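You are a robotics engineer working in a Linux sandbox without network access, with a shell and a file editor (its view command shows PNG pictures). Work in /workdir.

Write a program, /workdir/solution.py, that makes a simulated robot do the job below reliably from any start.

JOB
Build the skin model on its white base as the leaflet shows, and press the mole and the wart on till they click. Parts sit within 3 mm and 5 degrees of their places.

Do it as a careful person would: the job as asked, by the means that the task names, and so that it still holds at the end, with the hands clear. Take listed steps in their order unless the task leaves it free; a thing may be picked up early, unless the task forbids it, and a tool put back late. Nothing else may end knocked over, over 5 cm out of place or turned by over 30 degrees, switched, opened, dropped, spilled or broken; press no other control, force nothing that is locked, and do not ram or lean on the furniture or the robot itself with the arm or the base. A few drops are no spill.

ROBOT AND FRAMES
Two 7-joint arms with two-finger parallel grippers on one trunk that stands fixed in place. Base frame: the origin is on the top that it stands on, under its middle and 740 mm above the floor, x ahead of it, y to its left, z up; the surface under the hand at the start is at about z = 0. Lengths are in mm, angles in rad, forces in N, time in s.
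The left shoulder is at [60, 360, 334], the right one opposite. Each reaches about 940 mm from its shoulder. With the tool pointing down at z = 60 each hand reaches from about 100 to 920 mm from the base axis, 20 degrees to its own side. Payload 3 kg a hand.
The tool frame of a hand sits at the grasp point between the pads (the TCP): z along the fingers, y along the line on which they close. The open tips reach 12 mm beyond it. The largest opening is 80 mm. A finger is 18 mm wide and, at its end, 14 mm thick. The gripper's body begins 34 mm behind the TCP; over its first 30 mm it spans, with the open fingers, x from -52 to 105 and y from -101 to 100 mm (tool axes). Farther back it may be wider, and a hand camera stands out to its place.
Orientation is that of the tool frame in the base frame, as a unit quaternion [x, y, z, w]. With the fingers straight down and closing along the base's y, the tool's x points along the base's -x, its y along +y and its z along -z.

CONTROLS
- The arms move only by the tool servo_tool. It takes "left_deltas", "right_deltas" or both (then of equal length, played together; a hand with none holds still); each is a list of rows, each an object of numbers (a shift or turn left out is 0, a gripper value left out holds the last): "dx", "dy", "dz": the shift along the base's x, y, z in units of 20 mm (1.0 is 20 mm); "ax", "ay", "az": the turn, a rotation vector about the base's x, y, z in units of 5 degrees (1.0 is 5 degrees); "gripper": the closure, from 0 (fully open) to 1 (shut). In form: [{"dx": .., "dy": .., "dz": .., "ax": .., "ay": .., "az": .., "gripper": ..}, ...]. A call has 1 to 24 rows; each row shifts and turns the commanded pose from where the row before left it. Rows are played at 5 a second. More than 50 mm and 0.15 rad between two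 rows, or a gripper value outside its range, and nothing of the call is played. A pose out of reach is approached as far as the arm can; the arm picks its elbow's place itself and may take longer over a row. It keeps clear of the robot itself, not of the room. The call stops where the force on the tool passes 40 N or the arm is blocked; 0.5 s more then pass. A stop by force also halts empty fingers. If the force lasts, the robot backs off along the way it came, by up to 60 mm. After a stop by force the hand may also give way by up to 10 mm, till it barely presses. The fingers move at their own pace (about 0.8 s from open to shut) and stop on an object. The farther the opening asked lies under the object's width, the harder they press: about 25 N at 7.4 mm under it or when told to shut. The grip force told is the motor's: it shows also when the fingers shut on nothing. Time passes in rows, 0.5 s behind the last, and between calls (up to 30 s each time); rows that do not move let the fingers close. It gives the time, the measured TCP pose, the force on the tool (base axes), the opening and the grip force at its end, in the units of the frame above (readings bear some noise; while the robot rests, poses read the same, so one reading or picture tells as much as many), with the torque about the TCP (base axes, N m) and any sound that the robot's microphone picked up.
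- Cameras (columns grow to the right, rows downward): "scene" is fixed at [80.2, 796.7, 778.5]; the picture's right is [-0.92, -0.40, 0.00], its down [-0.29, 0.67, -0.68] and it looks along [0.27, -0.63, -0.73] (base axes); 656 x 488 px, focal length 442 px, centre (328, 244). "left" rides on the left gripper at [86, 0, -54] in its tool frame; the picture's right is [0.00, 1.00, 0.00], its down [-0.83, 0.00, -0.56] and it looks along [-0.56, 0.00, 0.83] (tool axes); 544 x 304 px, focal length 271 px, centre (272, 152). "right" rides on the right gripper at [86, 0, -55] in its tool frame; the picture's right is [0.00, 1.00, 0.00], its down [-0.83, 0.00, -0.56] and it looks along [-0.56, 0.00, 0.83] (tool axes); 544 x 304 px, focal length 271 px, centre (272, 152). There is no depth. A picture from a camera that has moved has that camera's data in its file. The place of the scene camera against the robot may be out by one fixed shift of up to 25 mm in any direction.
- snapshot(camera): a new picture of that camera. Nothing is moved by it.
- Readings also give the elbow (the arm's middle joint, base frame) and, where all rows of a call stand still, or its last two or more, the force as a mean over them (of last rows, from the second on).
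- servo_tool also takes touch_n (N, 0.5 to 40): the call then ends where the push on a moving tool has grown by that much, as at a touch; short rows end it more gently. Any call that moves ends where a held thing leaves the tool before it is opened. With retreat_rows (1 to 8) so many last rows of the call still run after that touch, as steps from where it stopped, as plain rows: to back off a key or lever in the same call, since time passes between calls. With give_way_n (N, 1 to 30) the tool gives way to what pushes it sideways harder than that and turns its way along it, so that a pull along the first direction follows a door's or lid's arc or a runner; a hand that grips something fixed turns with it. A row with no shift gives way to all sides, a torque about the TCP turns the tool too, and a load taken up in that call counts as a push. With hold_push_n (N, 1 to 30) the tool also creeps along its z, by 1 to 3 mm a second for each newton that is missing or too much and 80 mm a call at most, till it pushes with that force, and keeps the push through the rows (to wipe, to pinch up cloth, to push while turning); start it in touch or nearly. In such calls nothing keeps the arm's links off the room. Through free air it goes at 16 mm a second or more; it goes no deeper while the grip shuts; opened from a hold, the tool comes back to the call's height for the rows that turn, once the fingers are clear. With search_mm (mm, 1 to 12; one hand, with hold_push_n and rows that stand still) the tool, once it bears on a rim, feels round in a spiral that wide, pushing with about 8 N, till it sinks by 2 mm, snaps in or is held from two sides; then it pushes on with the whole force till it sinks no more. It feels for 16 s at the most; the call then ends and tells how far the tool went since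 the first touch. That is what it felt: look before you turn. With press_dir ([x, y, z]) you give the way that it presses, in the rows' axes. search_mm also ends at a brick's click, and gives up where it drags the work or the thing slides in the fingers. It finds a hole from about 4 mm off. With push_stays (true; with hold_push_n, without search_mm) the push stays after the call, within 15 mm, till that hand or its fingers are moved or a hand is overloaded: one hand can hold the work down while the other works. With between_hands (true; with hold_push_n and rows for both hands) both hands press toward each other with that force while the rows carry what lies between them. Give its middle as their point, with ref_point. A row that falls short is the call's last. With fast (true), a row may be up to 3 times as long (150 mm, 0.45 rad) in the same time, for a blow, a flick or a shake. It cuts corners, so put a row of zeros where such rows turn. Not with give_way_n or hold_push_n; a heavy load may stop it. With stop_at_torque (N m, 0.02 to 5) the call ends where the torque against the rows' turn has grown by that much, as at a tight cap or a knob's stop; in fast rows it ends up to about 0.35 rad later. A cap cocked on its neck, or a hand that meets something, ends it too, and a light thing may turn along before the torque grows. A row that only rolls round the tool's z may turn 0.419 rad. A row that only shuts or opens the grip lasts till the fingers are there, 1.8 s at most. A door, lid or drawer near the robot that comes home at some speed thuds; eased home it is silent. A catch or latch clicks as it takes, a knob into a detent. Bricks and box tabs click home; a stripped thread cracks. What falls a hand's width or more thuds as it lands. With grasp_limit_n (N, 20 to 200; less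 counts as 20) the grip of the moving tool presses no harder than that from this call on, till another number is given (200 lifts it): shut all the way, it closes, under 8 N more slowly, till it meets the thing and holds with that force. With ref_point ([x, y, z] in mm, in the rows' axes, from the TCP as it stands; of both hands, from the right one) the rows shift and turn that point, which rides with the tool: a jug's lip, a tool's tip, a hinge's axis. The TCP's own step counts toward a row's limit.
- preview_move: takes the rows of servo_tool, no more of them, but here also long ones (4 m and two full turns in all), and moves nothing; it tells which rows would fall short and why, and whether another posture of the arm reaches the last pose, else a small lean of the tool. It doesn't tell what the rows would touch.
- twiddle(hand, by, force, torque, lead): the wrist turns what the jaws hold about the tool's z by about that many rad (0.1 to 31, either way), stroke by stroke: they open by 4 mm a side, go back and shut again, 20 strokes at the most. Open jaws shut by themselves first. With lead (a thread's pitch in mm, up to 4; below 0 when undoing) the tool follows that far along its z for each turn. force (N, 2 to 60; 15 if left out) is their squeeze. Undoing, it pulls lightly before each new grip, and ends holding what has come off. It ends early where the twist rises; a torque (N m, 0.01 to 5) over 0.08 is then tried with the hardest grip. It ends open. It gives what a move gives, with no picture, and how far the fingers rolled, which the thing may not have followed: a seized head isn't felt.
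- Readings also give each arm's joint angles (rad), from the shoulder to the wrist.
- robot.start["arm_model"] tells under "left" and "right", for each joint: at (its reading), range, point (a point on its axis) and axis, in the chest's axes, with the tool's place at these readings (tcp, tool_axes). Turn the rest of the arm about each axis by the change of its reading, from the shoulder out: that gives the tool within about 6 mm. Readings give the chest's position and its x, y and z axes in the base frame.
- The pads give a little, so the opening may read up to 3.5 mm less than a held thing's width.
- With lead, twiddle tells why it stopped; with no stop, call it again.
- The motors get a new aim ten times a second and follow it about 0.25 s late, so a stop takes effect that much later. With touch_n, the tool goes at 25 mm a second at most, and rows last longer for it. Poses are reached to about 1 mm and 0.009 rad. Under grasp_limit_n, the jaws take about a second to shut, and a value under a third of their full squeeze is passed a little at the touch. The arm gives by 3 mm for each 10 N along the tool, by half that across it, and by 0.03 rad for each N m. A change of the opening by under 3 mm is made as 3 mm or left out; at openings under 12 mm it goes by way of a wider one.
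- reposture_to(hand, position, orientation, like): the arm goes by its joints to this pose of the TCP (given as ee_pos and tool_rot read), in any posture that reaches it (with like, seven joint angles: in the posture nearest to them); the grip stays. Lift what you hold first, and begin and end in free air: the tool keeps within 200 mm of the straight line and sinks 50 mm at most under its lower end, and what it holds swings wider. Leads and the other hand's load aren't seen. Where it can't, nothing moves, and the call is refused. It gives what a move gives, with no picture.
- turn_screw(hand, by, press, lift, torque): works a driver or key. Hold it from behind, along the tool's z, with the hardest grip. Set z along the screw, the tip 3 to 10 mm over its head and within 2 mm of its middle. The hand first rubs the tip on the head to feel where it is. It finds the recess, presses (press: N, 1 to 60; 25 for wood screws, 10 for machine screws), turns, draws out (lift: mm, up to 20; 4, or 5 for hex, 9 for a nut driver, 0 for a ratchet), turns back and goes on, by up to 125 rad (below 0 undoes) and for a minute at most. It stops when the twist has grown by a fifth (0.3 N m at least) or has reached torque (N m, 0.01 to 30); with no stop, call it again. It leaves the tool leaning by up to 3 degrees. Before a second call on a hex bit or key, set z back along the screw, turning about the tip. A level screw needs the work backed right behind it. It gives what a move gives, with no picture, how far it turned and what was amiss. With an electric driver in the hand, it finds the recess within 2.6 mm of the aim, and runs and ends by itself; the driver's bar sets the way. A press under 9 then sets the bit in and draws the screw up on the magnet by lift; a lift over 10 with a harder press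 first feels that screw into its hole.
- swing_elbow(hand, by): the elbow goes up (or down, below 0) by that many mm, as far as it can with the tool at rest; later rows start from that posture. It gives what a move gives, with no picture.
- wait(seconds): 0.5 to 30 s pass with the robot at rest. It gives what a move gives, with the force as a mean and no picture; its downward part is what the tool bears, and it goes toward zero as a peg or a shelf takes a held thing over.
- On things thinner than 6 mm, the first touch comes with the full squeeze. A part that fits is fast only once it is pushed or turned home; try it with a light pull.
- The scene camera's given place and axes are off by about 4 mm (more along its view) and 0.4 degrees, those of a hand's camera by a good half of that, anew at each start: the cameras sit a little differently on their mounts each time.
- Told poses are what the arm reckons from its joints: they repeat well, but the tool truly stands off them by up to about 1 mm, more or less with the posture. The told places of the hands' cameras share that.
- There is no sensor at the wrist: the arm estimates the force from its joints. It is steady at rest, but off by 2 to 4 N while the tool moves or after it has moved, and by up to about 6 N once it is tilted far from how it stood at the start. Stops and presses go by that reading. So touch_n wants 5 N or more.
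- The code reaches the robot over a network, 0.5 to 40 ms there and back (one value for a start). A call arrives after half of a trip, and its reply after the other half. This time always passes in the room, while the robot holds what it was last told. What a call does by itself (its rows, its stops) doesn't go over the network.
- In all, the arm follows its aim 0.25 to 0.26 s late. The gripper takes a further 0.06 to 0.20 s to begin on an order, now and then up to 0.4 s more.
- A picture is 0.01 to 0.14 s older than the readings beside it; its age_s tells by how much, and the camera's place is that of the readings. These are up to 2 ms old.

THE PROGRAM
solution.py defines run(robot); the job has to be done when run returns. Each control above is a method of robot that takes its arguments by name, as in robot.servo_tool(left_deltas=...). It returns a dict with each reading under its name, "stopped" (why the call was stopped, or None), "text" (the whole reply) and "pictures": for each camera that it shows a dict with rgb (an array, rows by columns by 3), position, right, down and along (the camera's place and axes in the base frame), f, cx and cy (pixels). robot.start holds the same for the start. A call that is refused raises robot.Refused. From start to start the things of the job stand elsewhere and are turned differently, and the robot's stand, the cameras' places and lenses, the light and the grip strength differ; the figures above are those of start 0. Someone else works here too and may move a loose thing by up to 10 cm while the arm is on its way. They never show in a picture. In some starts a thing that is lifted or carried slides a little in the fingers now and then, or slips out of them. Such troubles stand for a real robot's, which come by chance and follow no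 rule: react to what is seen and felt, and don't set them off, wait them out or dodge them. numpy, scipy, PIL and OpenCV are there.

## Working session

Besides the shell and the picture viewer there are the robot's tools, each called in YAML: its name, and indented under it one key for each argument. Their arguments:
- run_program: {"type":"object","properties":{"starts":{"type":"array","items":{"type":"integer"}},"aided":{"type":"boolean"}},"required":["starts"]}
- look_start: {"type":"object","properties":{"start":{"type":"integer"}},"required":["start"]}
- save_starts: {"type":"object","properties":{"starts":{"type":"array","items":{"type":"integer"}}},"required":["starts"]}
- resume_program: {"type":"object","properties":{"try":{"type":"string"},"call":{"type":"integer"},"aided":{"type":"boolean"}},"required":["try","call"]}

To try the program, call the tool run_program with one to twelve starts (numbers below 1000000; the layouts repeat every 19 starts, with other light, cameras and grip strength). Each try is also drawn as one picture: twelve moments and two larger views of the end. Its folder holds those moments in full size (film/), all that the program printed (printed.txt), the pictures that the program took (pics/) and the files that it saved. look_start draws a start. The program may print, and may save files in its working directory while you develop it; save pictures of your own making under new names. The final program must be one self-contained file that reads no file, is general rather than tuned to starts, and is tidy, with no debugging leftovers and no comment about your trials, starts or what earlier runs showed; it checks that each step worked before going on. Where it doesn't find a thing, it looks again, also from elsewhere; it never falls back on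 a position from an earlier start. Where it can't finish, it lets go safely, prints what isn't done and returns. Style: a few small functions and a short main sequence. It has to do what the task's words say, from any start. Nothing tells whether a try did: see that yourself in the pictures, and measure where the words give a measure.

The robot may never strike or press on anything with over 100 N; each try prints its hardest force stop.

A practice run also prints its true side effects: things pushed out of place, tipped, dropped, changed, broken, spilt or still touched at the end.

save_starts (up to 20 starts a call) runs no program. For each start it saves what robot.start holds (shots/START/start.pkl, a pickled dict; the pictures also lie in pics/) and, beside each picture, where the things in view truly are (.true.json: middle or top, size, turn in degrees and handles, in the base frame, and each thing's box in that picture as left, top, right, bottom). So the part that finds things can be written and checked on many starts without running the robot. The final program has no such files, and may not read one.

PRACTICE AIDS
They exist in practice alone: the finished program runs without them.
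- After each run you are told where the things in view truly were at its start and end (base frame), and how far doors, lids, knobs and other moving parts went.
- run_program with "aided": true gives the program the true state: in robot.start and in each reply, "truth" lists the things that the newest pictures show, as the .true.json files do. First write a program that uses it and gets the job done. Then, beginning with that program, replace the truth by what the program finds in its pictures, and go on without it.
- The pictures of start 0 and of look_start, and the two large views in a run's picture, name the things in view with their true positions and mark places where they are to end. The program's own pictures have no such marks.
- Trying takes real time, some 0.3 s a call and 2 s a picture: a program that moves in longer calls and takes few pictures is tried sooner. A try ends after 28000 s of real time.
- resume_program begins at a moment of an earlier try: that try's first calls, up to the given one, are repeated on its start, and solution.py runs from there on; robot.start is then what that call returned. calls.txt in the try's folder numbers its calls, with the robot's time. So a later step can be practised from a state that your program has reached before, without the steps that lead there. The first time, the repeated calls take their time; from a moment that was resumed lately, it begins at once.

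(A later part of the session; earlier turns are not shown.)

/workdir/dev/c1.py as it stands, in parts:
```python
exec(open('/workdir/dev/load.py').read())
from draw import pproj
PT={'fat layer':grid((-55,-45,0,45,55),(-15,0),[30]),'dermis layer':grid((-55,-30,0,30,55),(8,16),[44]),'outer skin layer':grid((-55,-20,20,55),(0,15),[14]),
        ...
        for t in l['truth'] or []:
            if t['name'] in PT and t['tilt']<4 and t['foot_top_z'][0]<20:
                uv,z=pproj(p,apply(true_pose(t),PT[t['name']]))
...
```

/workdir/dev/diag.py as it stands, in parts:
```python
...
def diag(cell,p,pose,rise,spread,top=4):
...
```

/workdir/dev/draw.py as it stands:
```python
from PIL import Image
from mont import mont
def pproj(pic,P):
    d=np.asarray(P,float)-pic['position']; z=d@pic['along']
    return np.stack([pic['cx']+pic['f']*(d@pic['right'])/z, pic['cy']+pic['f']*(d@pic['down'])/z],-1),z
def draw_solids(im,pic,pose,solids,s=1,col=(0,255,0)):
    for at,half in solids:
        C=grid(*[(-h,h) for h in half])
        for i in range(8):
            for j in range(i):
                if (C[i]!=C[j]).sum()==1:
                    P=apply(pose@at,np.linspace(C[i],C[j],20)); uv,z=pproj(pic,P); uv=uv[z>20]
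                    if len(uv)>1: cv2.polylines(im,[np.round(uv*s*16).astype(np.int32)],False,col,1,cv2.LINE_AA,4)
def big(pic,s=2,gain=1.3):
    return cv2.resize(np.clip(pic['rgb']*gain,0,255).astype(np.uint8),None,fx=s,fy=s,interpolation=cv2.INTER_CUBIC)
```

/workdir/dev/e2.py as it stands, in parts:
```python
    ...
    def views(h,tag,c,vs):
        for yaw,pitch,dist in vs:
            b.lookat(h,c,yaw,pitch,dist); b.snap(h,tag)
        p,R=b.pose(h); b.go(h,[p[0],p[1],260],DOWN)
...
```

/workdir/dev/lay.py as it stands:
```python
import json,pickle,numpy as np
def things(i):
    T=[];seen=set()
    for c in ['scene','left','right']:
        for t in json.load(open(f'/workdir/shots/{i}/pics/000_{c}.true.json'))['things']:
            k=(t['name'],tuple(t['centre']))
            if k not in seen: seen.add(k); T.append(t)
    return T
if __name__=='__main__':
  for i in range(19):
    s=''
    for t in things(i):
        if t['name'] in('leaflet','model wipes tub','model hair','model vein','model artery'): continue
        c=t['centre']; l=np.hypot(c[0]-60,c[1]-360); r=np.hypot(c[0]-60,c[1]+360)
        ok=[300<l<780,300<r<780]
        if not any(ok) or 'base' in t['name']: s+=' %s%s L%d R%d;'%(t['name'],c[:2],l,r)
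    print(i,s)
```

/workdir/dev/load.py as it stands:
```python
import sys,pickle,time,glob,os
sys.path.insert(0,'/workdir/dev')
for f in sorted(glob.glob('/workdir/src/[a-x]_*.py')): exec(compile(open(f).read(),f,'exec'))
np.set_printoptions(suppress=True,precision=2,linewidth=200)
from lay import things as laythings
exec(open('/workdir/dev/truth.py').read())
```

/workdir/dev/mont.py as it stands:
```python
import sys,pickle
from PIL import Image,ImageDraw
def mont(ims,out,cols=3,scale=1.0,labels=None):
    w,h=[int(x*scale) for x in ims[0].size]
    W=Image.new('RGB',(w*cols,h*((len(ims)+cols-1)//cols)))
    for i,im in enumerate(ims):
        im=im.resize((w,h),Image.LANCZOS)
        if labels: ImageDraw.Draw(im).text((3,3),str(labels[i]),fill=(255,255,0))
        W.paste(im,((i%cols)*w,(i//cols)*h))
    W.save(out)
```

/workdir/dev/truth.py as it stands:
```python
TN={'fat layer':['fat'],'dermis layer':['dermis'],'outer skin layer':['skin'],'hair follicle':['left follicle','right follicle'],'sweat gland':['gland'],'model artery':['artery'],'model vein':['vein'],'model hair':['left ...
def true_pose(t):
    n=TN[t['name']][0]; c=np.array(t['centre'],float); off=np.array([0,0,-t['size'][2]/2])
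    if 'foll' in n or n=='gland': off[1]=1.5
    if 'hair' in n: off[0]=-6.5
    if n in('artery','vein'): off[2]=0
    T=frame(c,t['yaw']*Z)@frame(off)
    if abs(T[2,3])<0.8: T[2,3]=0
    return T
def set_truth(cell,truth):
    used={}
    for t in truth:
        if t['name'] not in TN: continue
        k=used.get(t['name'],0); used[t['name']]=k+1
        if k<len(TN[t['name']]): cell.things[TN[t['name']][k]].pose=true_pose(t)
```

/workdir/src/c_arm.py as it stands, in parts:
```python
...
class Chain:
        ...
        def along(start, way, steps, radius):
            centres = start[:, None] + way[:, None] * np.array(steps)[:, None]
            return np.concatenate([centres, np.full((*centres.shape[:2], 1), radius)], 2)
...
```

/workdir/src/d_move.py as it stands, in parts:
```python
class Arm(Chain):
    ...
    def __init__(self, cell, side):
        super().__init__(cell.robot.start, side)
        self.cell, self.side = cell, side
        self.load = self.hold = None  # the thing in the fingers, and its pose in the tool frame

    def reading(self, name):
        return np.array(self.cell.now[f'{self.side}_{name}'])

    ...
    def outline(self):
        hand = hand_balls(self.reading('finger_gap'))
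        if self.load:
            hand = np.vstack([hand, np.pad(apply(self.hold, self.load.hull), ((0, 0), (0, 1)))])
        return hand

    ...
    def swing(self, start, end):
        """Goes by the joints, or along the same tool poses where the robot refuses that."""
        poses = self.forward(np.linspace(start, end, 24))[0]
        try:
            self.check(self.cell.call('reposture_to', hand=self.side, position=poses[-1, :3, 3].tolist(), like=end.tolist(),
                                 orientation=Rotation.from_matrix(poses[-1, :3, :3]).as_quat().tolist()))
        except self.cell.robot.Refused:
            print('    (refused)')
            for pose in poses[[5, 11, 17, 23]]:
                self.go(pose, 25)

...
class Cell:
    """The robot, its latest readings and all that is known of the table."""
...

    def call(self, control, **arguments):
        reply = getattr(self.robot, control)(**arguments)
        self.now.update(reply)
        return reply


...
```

View /workdir/v/m.png

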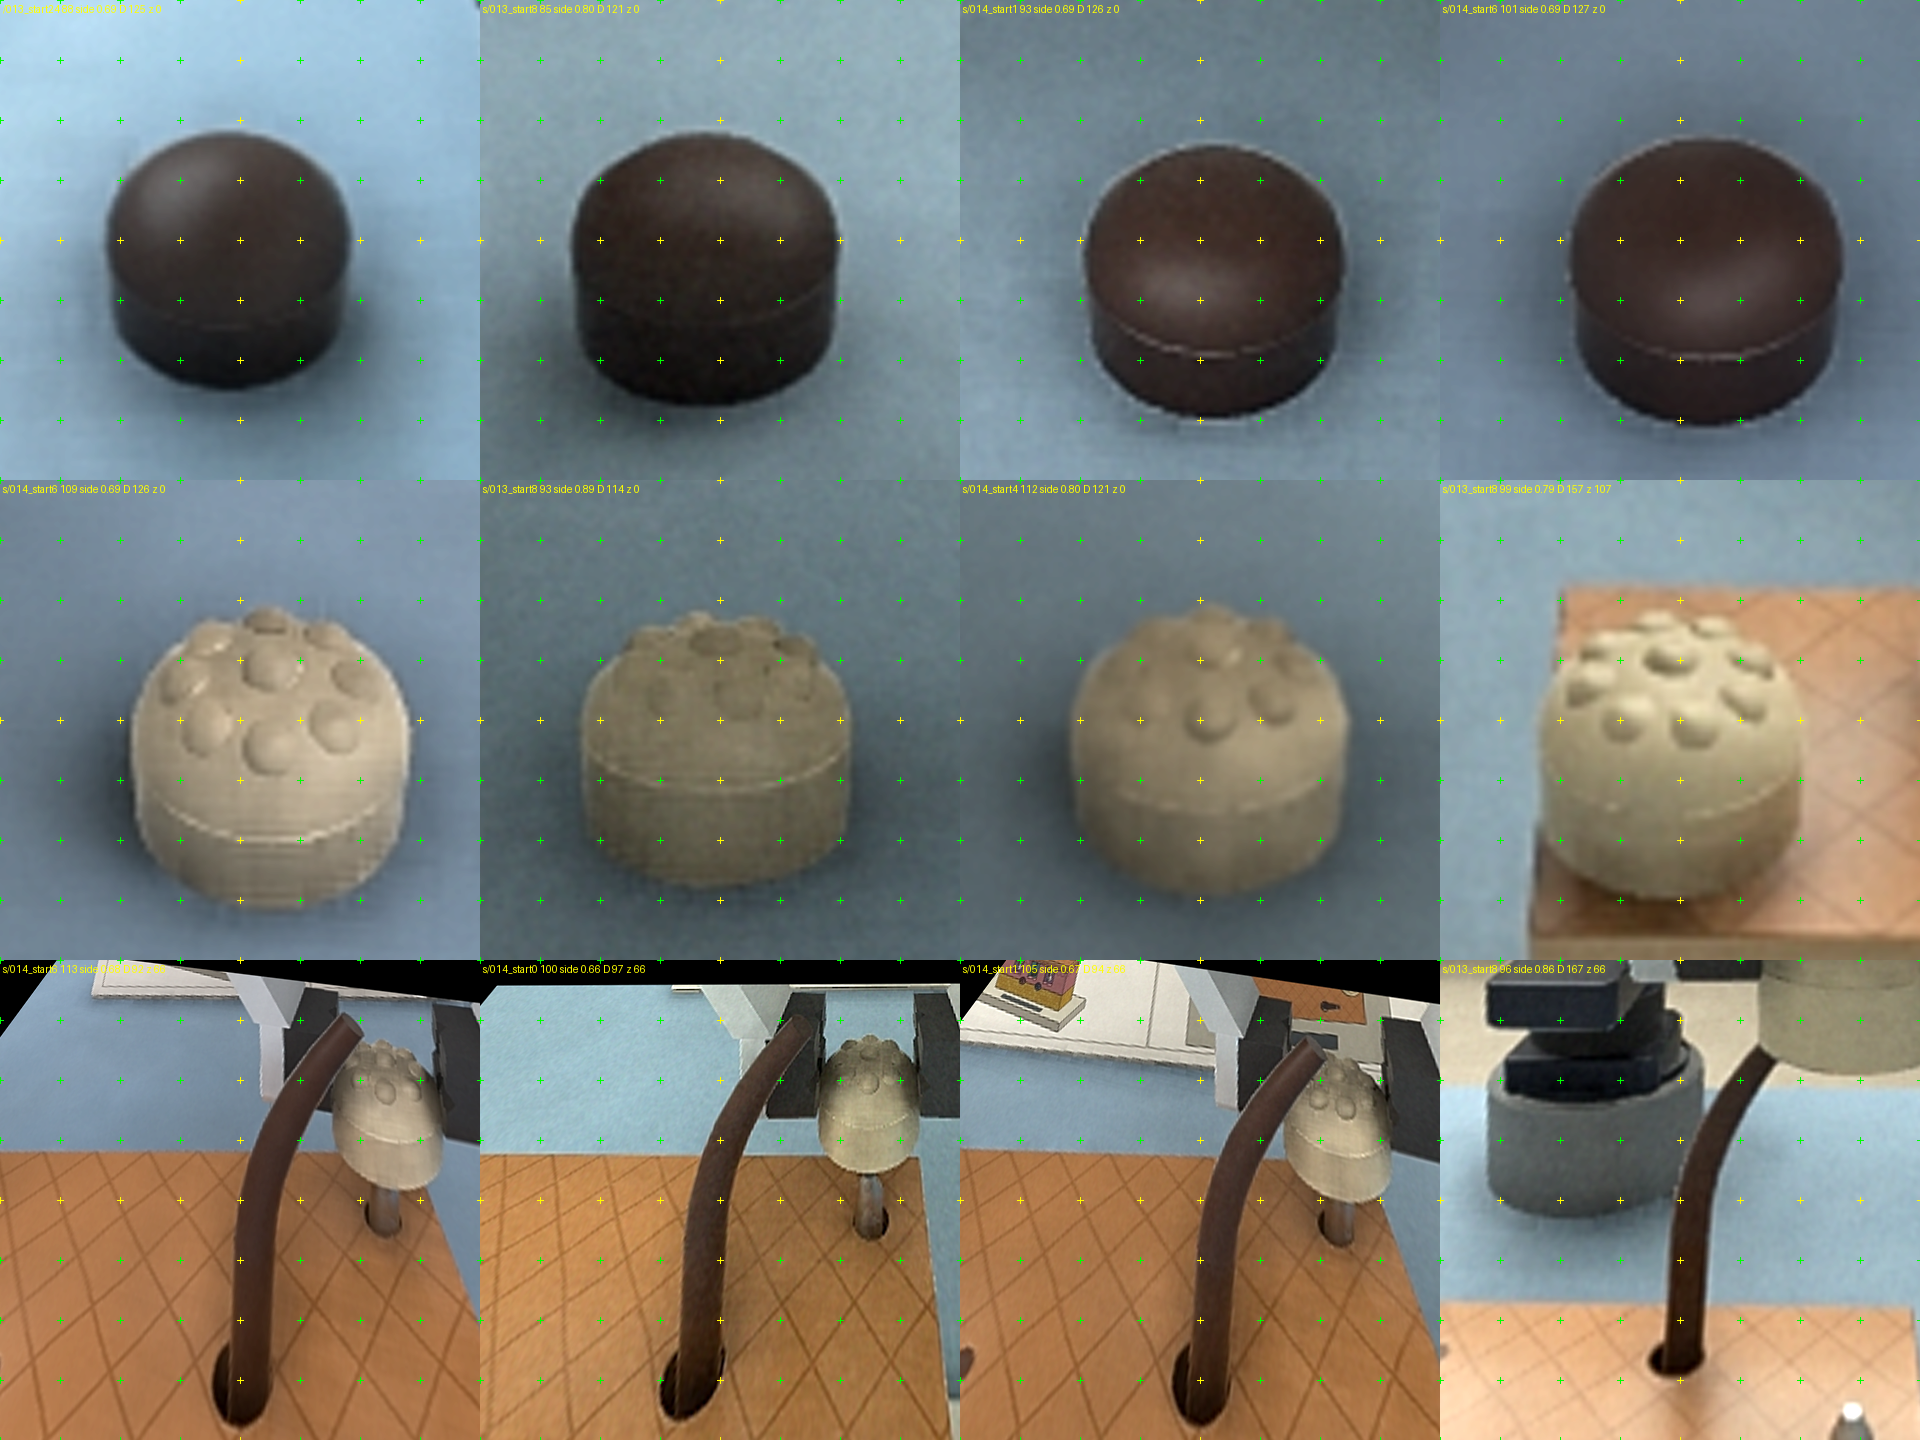

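```bash
cd /workdir && sed -i 's/^from draw import pproj/exec(open("\/workdir\/dev\/draw.py").read())/' dev/c1.py && python dev/c1.py
```

```text
little table /workdir/runs/014_start4/log.pkl 2 0.0031503966718266253
little table /workdir/runs/014_start4/log.pkl 3 0.0026606037151702786
little table /workdir/runs/014_start4/log.pkl 41 0.0
little table /workdir/runs/014_start4/log.pkl 42 0.0
little table /workdir/runs/014_start4/log.pkl 49 0.009771671826625387
little table /workdir/runs/014_start4/log.pkl 50 0.01810419891640867
little table /workdir/runs/014_start4/log.pkl 57 0.0115796729876161
little table /workdir/runs/014_start4/log.pkl 58 0.022488148219814243
little table /workdir/runs/014_start4/log.pkl 65 9.070239938080496e-05
little table /workdir/runs/014_start4/log.pkl 66 0.0
little table /workdir/runs/014_start4/log.pkl 73 0.0
little table /workdir/runs/014_start4/log.pkl 74 0.0
little table /workdir/runs/014_start4/log.pkl 95 0.0
little table /workdir/runs/014_start4/log.pkl 96 0.0
little table /workdir/runs/014_start7/log.pkl 0 4.837461300309598e-05
little table /workdir/runs/014_start7/log.pkl 1 0.001874516253869969
little table /workdir/runs/014_start7/log.pkl 2 0.004420230263157895
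little table /workdir/runs/014_start7/log.pkl 3 0.0031927244582043344
little table /workdir/runs/014_start7/log.pkl 4 0.0
little table /workdir/runs/014_start7/log.pkl 5 0.0
little table /workdir/runs/014_start7/log.pkl 12 0.006427776702786377
little table /workdir/runs/014_start7/log.pkl 13 0.011464783281733747
little table /workdir/runs/014_start7/log.pkl 18 0.001983359133126935
little table /workdir/runs/014_start7/log.pkl 19 0.0
little table /workdir/runs/014_start7/log.pkl 26 0.01081172600619195
little table /workdir/runs/014_start7/log.pkl 27 0.02029919698142415
little table /workdir/runs/014_start7/log.pkl 34 0.0
little table /workdir/runs/014_start7/log.pkl 35 0.0
little table /workdir/runs/014_start7/log.pkl 42 0.0016689241486068111
little table /workdir/runs/014_start7/log.pkl 43 0.0
little table /workdir/runs/014_start7/log.pkl 50 0.01830374419504644
little table /workdir/runs/014_start7/log.pkl 51 0.013901654411764705
little table /workdir/runs/014_start7/log.pkl 58 0.016562258126934983
little table /workdir/runs/014_start7/log.pkl 59 0.031195578560371518
little table /workdir/runs/014_start7/log.pkl 66 0.007588767414860681
little table /workdir/runs/014_start7/log.pkl 67 0.0
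little table /workdir/runs/014_start7/log.pkl 74 0.0
little table /workdir/runs/014_start7/log.pkl 75 0.0
little table /workdir/runs/014_start7/log.pkl 82 0.0
little table /workdir/runs/014_start7/log.pkl 83 0.0
little table /workdir/runs/014_start7/log.pkl 90 0.0002600135448916409
little table /workdir/runs/014_start7/log.pkl 91 0.0
little table /workdir/runs/014_start7/log.pkl 98 0.0
little table /workdir/runs/014_start7/log.pkl 99 0.0
little table /workdir/runs/014_start9/log.pkl 17 0.07621420278637771
little table /workdir/runs/014_start9/log.pkl 18 0.04876765673374613
little table /workdir/runs/014_start9/log.pkl 23 0.06003894156346749
little table /workdir/runs/014_start9/log.pkl 24 0.03052438080495356
little table /workdir/runs/014_start9/log.pkl 39 0.06004498839009288
little table /workdir/runs/014_start9/log.pkl 40 0.03866340944272446
little table /workdir/runs/014_start9/log.pkl 63 0.015588719040247678
little table /workdir/runs/014_start9/log.pkl 64 0.02029919698142415
little table /workdir/runs/014_start9/log.pkl 96 0.058811435758513934
little table /workdir/runs/014_start9/log.pkl 97 0.061986019736842105
ref [[-0.27  0.03  4.28]
 [-0.2   0.04  4.44]
 [-0.15  0.07  4.7 ]
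 [-0.12  0.13  4.91]
 [-0.11  0.17  5.14]]
fat layer 367 [0.35 0.37 0.38] [-1.12 -1.01 -0.84] [-0.27 -0.1   0.06]
dermis layer 364 [0.53 0.56 0.58] [-0.07 -0.06 -0.05] [-0.06  0.09  0.19]
outer skin layer 423 [0.5  0.52 0.54] [-0.59 -0.56 -0.5 ] [-0.28 -0.19 -0.1 ]
hair follicle 434 [0.37 0.45 0.49] [0.21 0.28 0.32] [-0.6  -0.18 -0.03]
sweat gland 216 [-0.7  -0.61 -0.41] [-0.11 -0.09 -0.06] [-0.76 -0.34 -0.2 ]Traceback (most recent call last):
  File "/workdir/dev/c1.py", line 31, in <module>
    v=np.array(v); print(k,len(v),*np.percentile(v,[10,50,90],axis=0).T); v=v[::max(1,len(v)//700)]
                                   ~~~~~~~~~~~~~^^^^^^^^^^^^^^^^^^^^^
    return _quantile_unchecked(
        a, q, axis, out, overwrite_input, method, keepdims, weights)
    return _ureduce(a,
                    func=_quantile_ureduce_func,
    ...<5 lines>...
                    overwrite_input=overwrite_input,
                    method=method)
    r = func(a, **kwargs)
    result = _quantile(arr,
                       quantiles=q,
    ...<2 lines>...
                       out=out,
                       weights=wgt)
    slices_having_nans = np.isnan(arr[-1, ...])
                                  ~~~^^^^^^^^^
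IndexError: index -1 is out of bounds for axis 0 with size 0
```

```bash
cd /workdir && python - <<'E'
import pickle,numpy as np,sys
sys.path.insert(0,'dev')
from mont import mont
from PIL import Image
ims=[];lab=[]
for r,ii in (('014_start4',(1,3,41)),('014_start7',(1,3,42)),('014_start9',(1,3,63))):
    L=pickle.load(open(f'runs/{r}/log.pkl','rb'))
    for i in ii: ims.append(Image.fromarray(L[i]['pic']['rgb'])); lab.append(f'{r} {i} {L[i]["hand"]} {np.median(L[i]["pic"]["rgb"].reshape(-1,3),0)}')
mont(ims,'v/m.png',3,0.8,lab)
E
```

```text
(no output)
```

View /workdir/v/m.png

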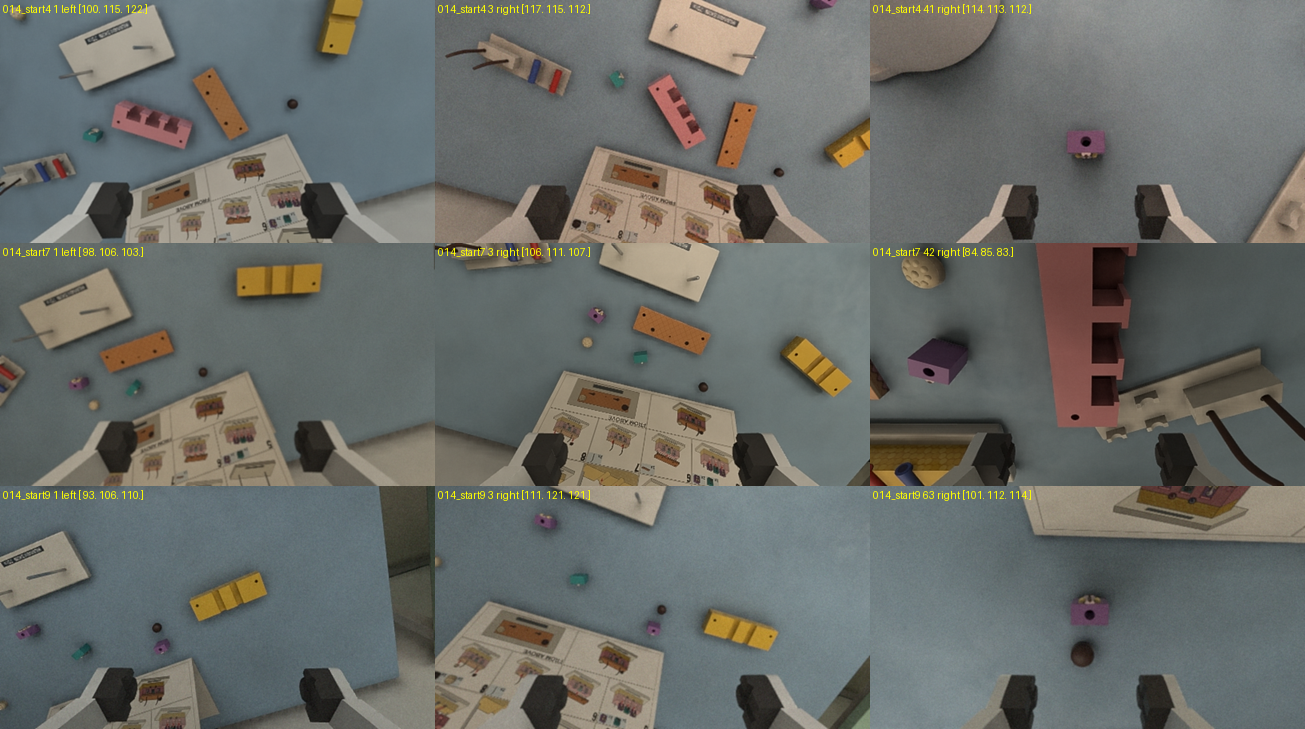

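```bash
cd /workdir && python - <<'E'
s=open('dev/c1.py').read()
a=s.index("        blue=");b=s.index("        ref=")
s=s[:a]+'''        w=F[...,0]-F[...,1]; ref=np.median(F[np.abs(w-np.percentile(w,12))<.02],0)
        for _ in range(2): blue=norm(F[...,:2]-ref[:2],axis=2)<0.08; ref=np.median(F[blue],0)
        if blue.mean()<0.2: print('little table',r,i,blue.mean())
'''+s[b:]
s=s.replace("t['tilt']<4","(t['tilt']<4 or t['size'][1]==50 and t['size'][0]==14)")
open('dev/c1.py','w').write(s)
E
python dev/c1.py
```

```text
ref [[-0.27 -0.03  4.28]
 [-0.2  -0.02  4.41]
 [-0.15  0.06  4.68]
 [-0.07  0.13  4.91]
 [-0.02  0.17  5.14]]
fat layer 429 [0.34 0.37 0.39] [-1.12 -1.02 -0.84] [-0.25 -0.1   0.06]
dermis layer 422 [0.53 0.56 0.58] [-0.07 -0.06 -0.05] [-0.07  0.09  0.2 ]
outer skin layer 505 [0.49 0.52 0.54] [-0.59 -0.56 -0.49] [-0.28 -0.19 -0.07]
hair follicle 497 [0.37 0.45 0.49] [0.2  0.28 0.32] [-0.61 -0.19 -0.04]
sweat gland 260 [-0.69 -0.6  -0.41] [-0.11 -0.09 -0.06] [-0.76 -0.35 -0.2 ]
model artery 202 [1.1  1.23 1.29] [-0.19 -0.16 -0.14] [-0.85 -0.66 -0.47]
model vein 206 [-0.1  -0.07 -0.03] [0.39 0.43 0.46] [-0.71 -0.52 -0.37]
model hair 153 [0.22 0.33 0.43] [-0.23 -0.17 -0.12] [-1.15 -0.9  -0.53]
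model mole 171 [0.31 0.36 0.43] [-0.21 -0.17 -0.14] [-1.27 -1.01 -0.76]
model wart 172 [0.22 0.23 0.25] [-0.3  -0.28 -0.26] [-0.03  0.17  0.29]
skin model base 117 [0.17 0.18 0.2 ] [-0.18 -0.15 -0.14] [0.15 0.35 0.43]
model parts rest 961 [0.16 0.18 0.19] [-0.16 -0.15 -0.13] [-0.16  0.14  0.31]
table 11182 [-0.01 -0.    0.02] [-0.01 -0.    0.01] [-0.2   0.    0.17]
```

View /workdir/v/m.png

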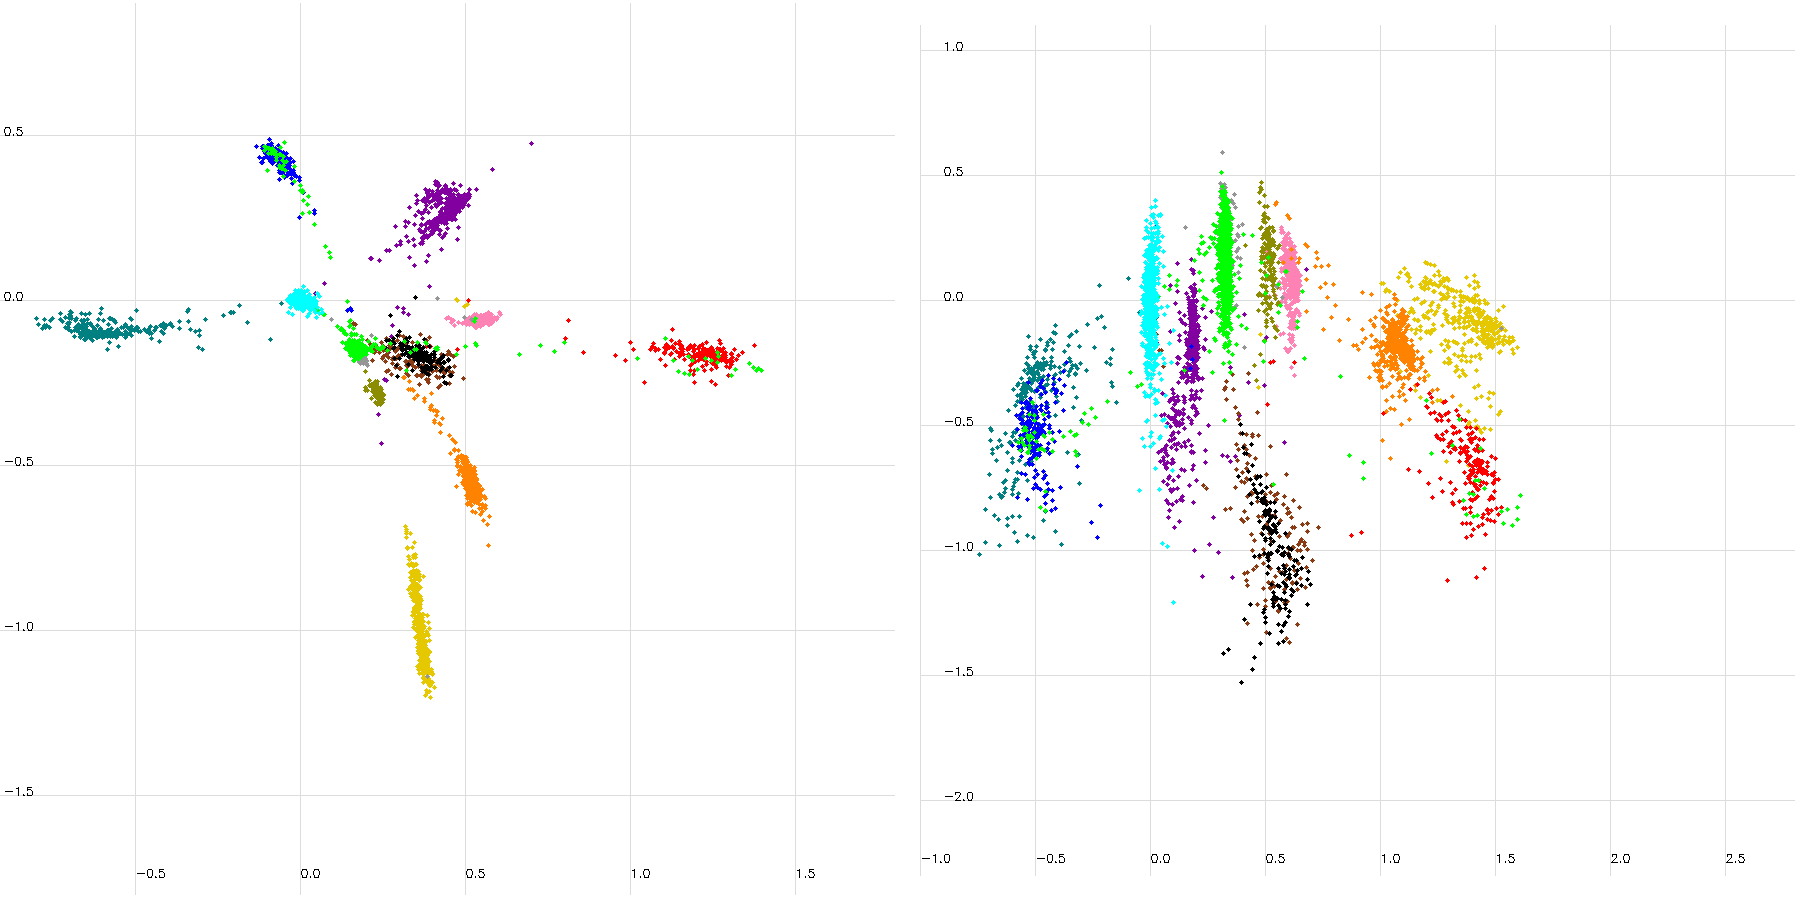

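```bash
cd /workdir && mkdir -p old && cp -r src old/src1 && cat > src/a_geo.py <<'E'
"""Builds the skin model on its base: layers, vessels, blocks, hairs, mole and wart.

Lengths are in mm and angles in degrees, joint angles in rad. Poses are 4 x 4 matrices.
A part's frame has x to the right as seen from the label, y to the back and z up.
"""
from collections import namedtuple
from dataclasses import dataclass
from itertools import product

import cv2
import numpy as np
from numpy.linalg import inv, norm
from scipy.sparse.csgraph import dijkstra
from scipy.spatial.transform import Rotation

X, Y, Z = np.eye(3)
UPRIGHT, DOWN = np.eye(4), np.diag([-1.0, 1, -1, 1])


class Trouble(Exception):
    """A step did not go as it should."""


# ---------------------------------------------------------------- poses and shapes

def frame(at=(0, 0, 0), turn=(0, 0, 0)):
    pose = np.eye(4)
    pose[:3, :3] = cv2.Rodrigues(np.radians(np.array(turn, float)))[0]
    pose[:3, 3] = at
    return pose


def aimed(at, heading, tilt=0):
    """A tool pose that points down, leaning by tilt, with its camera on the side opposite the heading."""
    return frame(at, heading * Z) @ frame(turn=tilt * Y) @ DOWN


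def raised(pose, by):
    return frame(by * Z) @ pose


def apply(pose, points):
    return points @ pose[..., :3, :3].swapaxes(-1, -2) + pose[..., None, :3, 3]


def change(start, end):
    """The shift and the rotation vector that lead from one pose to another."""
    turn = Rotation.from_matrix(end[:3, :3] @ start[:3, :3].T)
    return end[:3, 3] - start[:3, 3], turn.as_rotvec(degrees=True)


def unit(vectors):
    return vectors / np.maximum(norm(vectors, axis=-1, keepdims=True), 1e-9)


def grid(*axes):
    return np.array(list(product(*axes)), float)


def balls(radius, *axes):
    centres = grid(*axes)
    return np.c_[centres, np.full(len(centres), radius)]


def solid(low, high, pose=UPRIGHT):
    """A box, as the pose of its middle and its half size."""
    low, high = np.array(low, float), np.array(high, float)
    return pose @ frame((low + high) / 2), (high - low) / 2


def line(*corners, faces=(Z, Z)):
    """Samples of an edge. Each holds a point, the edge's direction and the normals of the two faces that meet there."""
    corners, rows = np.array(corners, float), []
    for start, end in zip(corners, corners[1:]):
        count = min(60, 1 + int(norm(end - start) / 1.5))
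        rows += [(start + (end - start) * (i + 0.5) / count, unit(end - start), *faces) for i in range(count)]
    return np.array(rows)


def moved(pose, edges):
    return edges @ pose[:3, :3].T + np.outer([1, 0, 0, 0], pose[:3, 3])


def box_edges(at, half):
    sides = [(a, b * i, c * j) for a, b, c in ((X, Y, Z), (Y, Z, X), (Z, X, Y)) for i, j in grid((-1, 1), (-1, 1))]
    return moved(at, np.vstack([line((b + c - a) * half, (b + c + a) * half, faces=(b, c)) for a, b, c in sides]))


def ring(at, radius, face=Z, wall=False):
    """The edge of a hole in a face, or with wall the edge of a round body."""
    spokes = np.array([frame(turn=angle * Z)[:3, 0] for angle in range(0, 360, 12)])
    return np.array([(at + radius * spoke, np.cross(Z, spoke), face, spoke if wall else face) for spoke in spokes])


def tube(*spine):
    """A round body through rows of x, z and radius. Samples of its smooth skin have no direction."""
    spine, rows = np.array(spine, float), []
    for start, end in zip(spine, spine[1:]):
        run, rise, widening = end - start
        count, lean = 1 + int(norm(end - start) / 2), frame(turn=np.degrees(np.arctan2(run, rise)) * Y)
        for x, z, radius in start + np.outer(np.arange(count) + 0.5, end - start) / count:
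            points, _, _, spokes = ring(0, radius, wall=True).swapaxes(0, 1)
            normals = unit(spokes * np.hypot(run, rise) - widening * Z)
            rows.append(moved(frame((x, 0, z)) @ lean, np.stack([points, 0 * points, normals, normals], 1)))
    ends = [ring(0, spine[0, 2], -Z, True), ring(0, spine[-1, 2], Z, True)]
    return np.vstack([*rows, moved(frame((spine[0, 0], 0, spine[0, 1])), ends[0]), moved(frame((spine[-1, 0], 0, spine[-1, 1])) @ lean, ends[1])])
E
cat > src/b_parts.py <<'E'


# ---------------------------------------------------------------- the things

Grip = namedtuple('Grip', 'pose width cost kind')
TILTS = (0, 12, -12, 24, -23, 35, -33, 45)


@dataclass(eq=False)
class Thing:
    name: str
    colour: str
    solids: list  # boxes that bound it
    edges: np.ndarray
    marks: np.ndarray = None  # the edges that tell its front from its back
    grips: list = ()
    place: np.ndarray = None  # its pose on the base
    travel: float = 20  # from how far above its place it goes straight down
    drop: float = 0  # how far above its place it is let go, where the fingers can't follow it
    lift: float = 25
    pose: np.ndarray = None

    def __post_init__(self):
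        self.hull = np.vstack([apply(at, grid(*[np.linspace(-h, h, 2 + min(9, int(h // 9))) for h in half])) for at, half in self.solids])


def grips(points, headings, width, cost=0, tilts=TILTS):
    return [(aimed(at, heading, tilt), width, cost + abs(tilt) / 15 + rank / 4)
            for rank, at in enumerate(points) for heading in headings for tilt in tilts]


def alike(holds, turns=((UPRIGHT, 0),)):
    """The grips, repeated by each of the part's symmetries. Grips of one kind hold it alike."""
    return [Grip(turn @ pose, width, cost + extra, kind) for kind, (pose, width, cost) in enumerate(holds) for turn, extra in turns]


def layer(name, colour, level, height, features, xs, zs):
    body = solid((-80, -25, 0), (80, 25, height))
    marks = np.vstack([ring((x, 10, height), 3.5) for x in (-68, 68)] + features)
    holds = [hold for x in xs for hold in grips([(x, 0, z) for z in zs], (0, 180), 50, (x / 20) ** 2)]
    return Thing(name, colour, [body], np.vstack([box_edges(*body), marks]), marks, alike(holds), frame((0, 8, level)), 123 - level)


def vessel(name, colour, x):
    holds = grips([(0, 0, 7), (0, 0, 10)], [0], 50, tilts=[0])
    holds += grips([(0, y, 8) for y in (0, 10, -10, 19, -19)], [90], 14, 3)
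    turns = [(frame(turn=flip * Z) @ frame(turn=roll * Y), abs(roll) / 15) for flip in (0, 180) for roll in TILTS]
    edges = moved(frame(turn=90 * X), tube((0, -25, 7), (0, 25, 7)))
    return Thing(name, colour, [solid((-6, -25, -6), (6, 25, 6))], edges, None, alike(holds, turns), frame((x, 8, 48)), 12, 7)


def block(name, colour, x):
    holds = grips([(0, 0, 35), (0, 0, 38)], (90, -90), 28.6) + grips([(0, 0, 24)], (90, -90), 28.6, 1)
    holds += grips([(0, -1.5, 22)], (0, 180), 19.5, 2)
    relief = np.vstack([line((u, -10.5, 6), (u, -10.5, 28), faces=[unit(Z - 2 * Y)] * 2) for u in (-3, 3)])
    return Thing(name, colour, [solid((-14.3, -11.3, 0), (14.3, 8.3, 34))], box_edges(*solid((-14.3, -8.25, 0), (14.3, 8.25, 34))),
                 relief, alike(holds), frame((x, -3.85, 58)), 28, 13)


def hair(name, x):
    solids = [solid((-3.5, -3.5, 0), (4.5, 3.5, 70)), solid((-2, -3.2, 70), (10, 3.2, 84)), solid((4, -3, 84), (16.5, 3, 96))]
    edges = tube((0, 0, 1.8), (0, 3, 3.2), (0, 56, 3.2), (0.8, 64, 3.1), (2.8, 72, 3), (6.2, 80, 2.8), (11, 88, 2.5), (16, 94.5, 2.2))
    holds = grips([(0, 0, 66), (1, 0, 71), (3, 0, 77)], (0, 180), 7) + grips([(0, 0, 58)], range(0, 360, 30), 7, 4, (35, 45, -33))
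    return Thing(name, 'brown', solids, edges, None, alike(holds), frame((x, -3.85, 65)), 48, lift=40)


def cap(name, colour, x, radius, height):
    dome = [(0, 9 + (height - 9) * np.sin(angle), radius * np.cos(angle)) for angle in np.linspace(0, 1.4, 7)]
    holds = grips([(0, 0, 14), (0, 0, 17), (0, 0, 20)], [0], 2 * radius)
    turns = [(frame(turn=yaw * Z), 0) for yaw in range(0, 360, 15)]
    return Thing(name, colour, [solid((-9, -9, 0), (9, 9, 16))], tube((0, 0, radius), *dome)[:-30], None, alike(holds, turns), frame((x, 18, 107)), 17)


def the_parts():
    """The parts in the leaflet's order."""
    grooves = [line((x, -25, 30), (x, 25, 30)) for x in (-27.5, -12.5, 12.5, 27.5)]
    pockets = [line((x - 14.9, -20.6, 44), (x - 14.9, -3.1, 44), (x + 14.9, -3.1, 44), (x + 14.9, -20.6, 44)) for x in (-40, 0, 40)]
    return [layer('fat', 'yellow', 18, 30, grooves, (0, 8, -8, 20, -20, 36, -36, 60, -60), (26, 30)),
            vessel('artery', 'red', -20), vessel('vein', 'blue', 20),
            layer('dermis', 'pink', 48, 44, pockets, (20, -20, 62, -62), (34, 42)),
            block('left follicle', 'purple', -40), block('gland', 'teal', 0), block('right follicle', 'purple', 40),
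            layer('skin', 'orange', 92, 14, [ring((x, -12, 14), 4.3) for x in (-40, 40)], (0, 20, -20, 40, -40, 60, -60), (14.5, 17.5, 20)),
            hair('left hair', -40), hair('right hair', 40), cap('mole', 'brown', -68, 10, 15), cap('wart', 'beige', 68, 11, 16.5)]


def the_fixtures():
    posts = [solid((x - 3, 15, 18), (x + 3, 21, 115)) for x in (-68, 68)]
    rods = np.vstack([moved(frame((x, 18, 0)), tube((0, 20, 3), (0, 110, 3))[:-60]) for x in (-68, 68)])
    label = line((-50, -40.8, 18), (50, -40.8, 18), (50, -29.3, 18), (-50, -29.3, 18), (-50, -40.8, 18))
    tray, stand = solid((-85, -30, 0), (85, 30, 4)), solid((15, -12, 4), (85, 12, 32))
    slope = frame((0, -96, 0), 63 * X)
    return [Thing('leaflet', 'white', [solid((-215, -5, -8), (215, 300, 5), slope), solid((-215, -20, 0), (215, 100, 150))],
                  box_edges(*solid((-210, 0, -2), (210, 297, 0), slope))),
            Thing('tub', 'teal', [solid((-45, -45, 0), (45, 45, 142))], tube((0, 122, 41), (0, 140, 41))),
            Thing('base', 'white', [solid((-105, -50, 0), (105, 50, 18))] + posts,
                  np.vstack([box_edges(*solid((-104.6, -49.6, 0.4), (104.6, 49.6, 17.6))), rods, label]), label),
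            Thing('rest', 'white', [tray, stand], np.vstack([box_edges(*tray), box_edges(*stand)]), box_edges(*stand)),
            Thing('wall', None, [solid((x, -1500, z), (1000, 1500, 1500)) for x, z in ((780, 0), (680, 510), (590, 600))], None, pose=UPRIGHT)]
E
cat > src/e_see.py <<'E'


# ---------------------------------------------------------------- seeing

# log(red / green), log(blue / green) and log brightness, each less the table's
COLOURS = dict(table=(0, 0, -0.1), white=(0.17, -0.15, 0.1), beige=(0.23, -0.28, 0.1), brown=(0.35, -0.17, -0.95), black=(0.15, -0.11, -1.1),
               yellow=(0.34, -0.88, -0.1), orange=(0.52, -0.54, -0.2), pink=(0.54, -0.06, 0), purple=(0.42, 0.26, -0.35),
               teal=(-0.5, -0.09, -0.4), red=(1.12, -0.16, -0.6), blue=(-0.07, 0.4, -0.5))
ON_TABLE = (40, 40, 0, 0, 0, 30)  # how far a pose may be off: along x, y and z, and about them


def name_colours(image):
    """The index in COLOURS of each pixel. The coolest of the widespread colours is the table's."""
    red, green, blue = np.log(cv2.GaussianBlur(image, (0, 0), 0.7) + 3).transpose(2, 0, 1)
    tints = np.dstack([red - green, blue - green, (red + green + blue) / 3])
    table = np.median(tints[np.abs(red - blue - np.percentile(red - blue, 12)) < 0.02], 0)
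    for _ in range(2):
        table = np.median(tints[norm((tints - table)[..., :2], axis=2) < 0.08], 0)
    known = np.float32(list(COLOURS.values())) * (1, 1, 0.2)
    return ((known ** 2).sum(1) - 2 * ((tints - table) * (1, 1, 0.2)) @ known.T).argmin(2)


def hidden(eye, points, boxes):
    """Which points lie behind one of the boxes, seen from the eye."""
    poses, halves = inv([at for at, _ in boxes]), np.array([half - 0.6 for _, half in boxes])[:, None]
    start = apply(poses, eye[None])
    ends = (np.array([-halves, halves]) - start) / (apply(poses, points) - start + 1e-9)
    return (np.maximum(ends.min(0).max(2), 0) < np.minimum(ends.max(0).min(2), 1)).any(0)


class View:
    """A picture from a hand's camera."""

    def __init__(self, arm, picture):
        self.arm, self.told = arm, camera_pose(picture)
        self.focal, self.centre = picture['f'], np.array([picture['cx'], picture['cy']]) - 0.5
        self.image = cv2.GaussianBlur(np.float32(picture['rgb']), (0, 0), 0.7)
        self.colours, self.masks = name_colours(self.image), {}
        half, tools = arm.reading('finger_gap') / 2, (arm.pose, arm.pose @ frame(turn=180 * Z))
        self.fingers = [solid((-12, half + inner, top), (12, half + outer, tip), tool)
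                        for inner, outer, top, tip in ((-0.6, 17, -14, 14), (5, 34, -50, -2)) for tool in tools]

    @property
    def pose(self):
        return self.told @ self.arm.mount

    def mask(self, colour):
        if colour not in self.masks:
            self.masks[colour] = cv2.GaussianBlur(np.float32(self.colours == list(COLOURS).index(colour)), (0, 0), 0.7)
        return self.masks[colour]

    def pixels(self, points):
        local = apply(inv(self.pose), points)
        return self.centre + self.focal * local[..., :2] / np.maximum(local[..., 2:], 1)

    def at_height(self, pixel, height):
        ray = self.pose[:3, :3] @ np.r_[pixel - self.centre, self.focal]
        return self.pose[:3, 3] + ray * (height - self.pose[2, 3]) / min(ray[2], -1)

    def shows(self, points, thing=None):
        """Which points are in the picture, with no finger and no other thing before them."""
        shown = (np.abs(self.pixels(points) - self.centre) < self.centre - 3).all(1)
        shown[shown] = ~hidden(self.pose[:3, 3], points[shown], self.fingers + self.arm.cell.boxes(but=thing))
        return shown

    def outline(self, thing, pose, edges, rim_only=False):
        """The edge samples that should show: their points, and steps of one pixel that lead outward across them."""
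        points, along, *faces = moved(pose, edges).swapaxes(0, 1)
        sight = unit(self.pose[:3, 3] - points)
        least, most = np.sort((faces * sight).sum(2), 0)
        smooth, across = ~along.any(1), np.cross(along, sight)
        sharp = (norm(across, axis=1) > 0.3) & ((least * most < 0) | (least > 0.15) & (not rim_only))
        across = np.where(smooth[:, None], faces[0], unit(across) * np.copysign(1, (across * sum(faces)).sum(1, keepdims=True)))
        keep = sharp | smooth & (np.abs(least) < 0.1)
        keep[keep] = self.shows(points[keep], thing)
        points, across = points[keep], across[keep]
        return points, across / norm(self.pixels(points + across) - self.pixels(points), axis=1, keepdims=True)

    def profiles(self, image, points, steps, offsets):
        """The image's values along the steps, at these offsets from the points."""
        pixels = np.float32(self.pixels(points[:, None] + steps[:, None] * np.array(offsets)[:, None]))
        values = cv2.remap(image, pixels, None, cv2.INTER_LINEAR, borderMode=cv2.BORDER_REPLICATE) if len(points) else pixels[..., 0]
        return np.atleast_3d(values)

    def measure(self, points, steps, reach, colour=None):
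        """By how many steps each edge lies off, and how clear it is. With a colour, the edge is where that colour ends."""
        offsets = np.arange(-reach - 1, reach + 1.1, 0.5)
        values = self.profiles(self.mask(colour) if colour else self.image, points, steps, offsets)
        drop, offsets = values[:, :-4] - values[:, 4:], offsets[2:-2]
        strength = np.maximum(drop[..., 0], 0) * 2 if colour else norm(drop, axis=2) / 25
        best = (strength * np.exp(-(offsets / reach) ** 2)).argmax(1)
        peak = strength ** 4 * (np.abs(offsets - offsets[best, None]) < 1.6) + 1e-12
        return peak @ offsets / peak.sum(1), np.minimum(strength[np.arange(len(best)), best], 1)


def camera_pose(picture):
    turn = Rotation.from_matrix(np.transpose([picture['right'], picture['down'], picture['along']]))
    return frame(picture['position'], turn.as_rotvec(degrees=True))


def rates(axes, points, steps):
    """By how many steps the points move as the axes shift by a mm or turn by a degree."""
    arms, steps = apply(inv(axes), points), steps @ axes[:3, :3] / (steps ** 2).sum(1, keepdims=True)
    return np.c_[steps, np.radians(np.cross(arms, steps))]


def fit(views, thing, pose, reaches, by_colour=False, freedom=ON_TABLE, axes=None, mount=(0,) * 6):
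    """Moves a pose, along and about the axes, till the thing's edges lie on the pictures'. With mount, the camera's seat moves too."""
    axes, scale, total = frame(pose[:3, 3]) if axes is None else axes, np.r_[freedom, mount], np.zeros(12)
    for reach in reaches:
        rows = []
        for view in views:
            points, steps = view.outline(thing, pose, thing.edges, by_colour)
            offsets, clear = view.measure(points, steps, reach, by_colour and thing.colour)
            rows.append(np.c_[rates(axes, points, steps), -rates(view.pose, points, steps), offsets, clear ** 2 * 100 / (len(points) + 50)])
        rows, step = np.vstack(rows), np.zeros(12)
        slopes, offsets = rows[:, :12] * scale, rows[:, 12]
        for tolerance in np.array([1, 0.5, 0.25, 0.15]) * reach:
            weighted = slopes.T * rows[:, 13] / (1 + ((offsets - slopes @ step) / tolerance) ** 2)
            step = np.linalg.solve(weighted @ slopes + np.eye(12), weighted @ offsets - total)
        total += step
        shift, turn, camera_shift, camera_turn = (step * scale).reshape(4, 3)
        pose = axes @ frame(shift, turn) @ inv(axes) @ pose
        views[0].arm.mount = views[0].arm.mount @ frame(camera_shift, camera_turn)
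    return pose


def rim_colours(views, thing, pose):
    """For each sample of the thing's rim in view: whether its colour ends there, and whether the table lies beyond."""
    rows = []
    for view in views:
        points, steps = view.outline(thing, pose, thing.edges, True)
        own, table = (view.profiles(view.mask(colour), points, steps, (-2.5, -1.5, 2, 3))[..., 0] > 0.5 for colour in (thing.colour, 'table'))
        rows.append(np.c_[own[:, :2].any(1) & ~own[:, 2:].all(1), table[:, 3]])
    return np.vstack(rows).T


def likeness(views, thing, pose, few=10):
    """The share of the thing's rim that looks as it should. It falls where only a few samples show."""
    ends = rim_colours(views, thing, pose)[0]
    return ends.sum() / (len(ends) + few)


def marked(views, thing, pose):
    """How much speaks for the thing's marks being where this pose puts them."""
    return sum((view.measure(*view.outline(thing, pose, thing.marks), 1.5)[1] - 0.6).sum() for view in views)


def right_way_round(views, thing, pose):
    turned = pose @ frame(turn=180 * Z)
    return turned if thing.marks is not None and marked(views, thing, turned) > marked(views, thing, pose) + 1 else pose
E
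python - <<'E'
import re
s=open('/workdir/src/d_move.py').read()
s=s.replace("""        self.load = self.hold = None  # the thing in the fingers, and its pose in the tool frame
""","""        self.load = self.hold = None  # the thing in the fingers, and its pose in the tool frame
        self.mount = UPRIGHT  # how the camera sits off its told pose
""")
s=s.replace("""    def call(self, control""","""    def boxes(self, but=None):
        return [(thing.pose @ at, half) for thing in self.things.values() if thing.pose is not None and thing is not but for at, half in thing.solids]

    def call(self, control""")
s=s.replace("moved","elsewhere")
open('/workdir/src/d_move.py','w').write(s)
E
cat > dev/vis.py <<'E'
exec(open('/workdir/dev/load.py').read())
from PIL import Image
from mont import mont
class Fake:
    class Refused(Exception): pass
    def __init__(s,i): s.start=pickle.load(open(f'/workdir/shots/{i%19}/start.pkl','rb'))
def logview(cell,l):
    arm=cell.arms[l['hand']=='right']
    cell.now[arm.side+'_ee_pos']=l['pose'][:3,3]; cell.now[arm.side+'_tool_rot']=Rotation.from_matrix(l['pose'][:3,:3]).as_quat(); cell.now[arm.side+'_finger_gap']=l['gap']
    v=View(arm,l['pic']); v.log=l; return v
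PAL=np.array([(90,120,150),(255,255,255),(220,190,120),(110,50,20),(0,0,0),(255,230,0),(255,120,0),(255,140,170),(160,0,200),(0,200,170),(255,0,0),(0,0,255)],np.uint8)
def overlay(v,items,s=2,cls=False,gain=1.3):
    im=cv2.resize(PAL[v.colours] if cls else np.clip(v.log['pic']['rgb']*gain,0,255).astype(np.uint8),None,fx=s,fy=s,interpolation=cv2.INTER_NEAREST if cls else cv2.INTER_CUBIC)
    for th,pose,*c in items:
        if pose is None or th.edges is None: continue
        P,S=v.outline(th,pose,th.edges)
        for u in (v.pixels(P)+.5)*s-.5: im[int(round(u[1])),int(round(u[0]))]=c[0] if c else (0,255,0)
    return Image.fromarray(im)
E
cat > dev/t1.py <<'E'
exec(open('/workdir/dev/vis.py').read())
ims=[]
for r,ii in (('014_start4',(3,42)),('014_start7',(1,42)),('014_start2',(1,77)),('014_start3',(105,17))):
    L=pickle.load(open(f'/workdir/runs/{r}/log.pkl','rb'))
    for i in ii:
        cell=Cell(Fake(0)); set_truth(cell,L[i]['truth']); t=time.time(); v=logview(cell,L[i]); print(time.time()-t)
        ims+= [overlay(v,[(t,t.pose) for t in cell.things.values()],1),overlay(v,[],1,True)]
mont(ims,'/workdir/v/m.png',4)
E
python dev/t1.py
```

```text
0.05166506767272949
0.039807796478271484
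0.03852701187133789
0.03755903244018555
0.04023170471191406
0.04080796241760254
0.03346657752990723
0.03432750701904297
```

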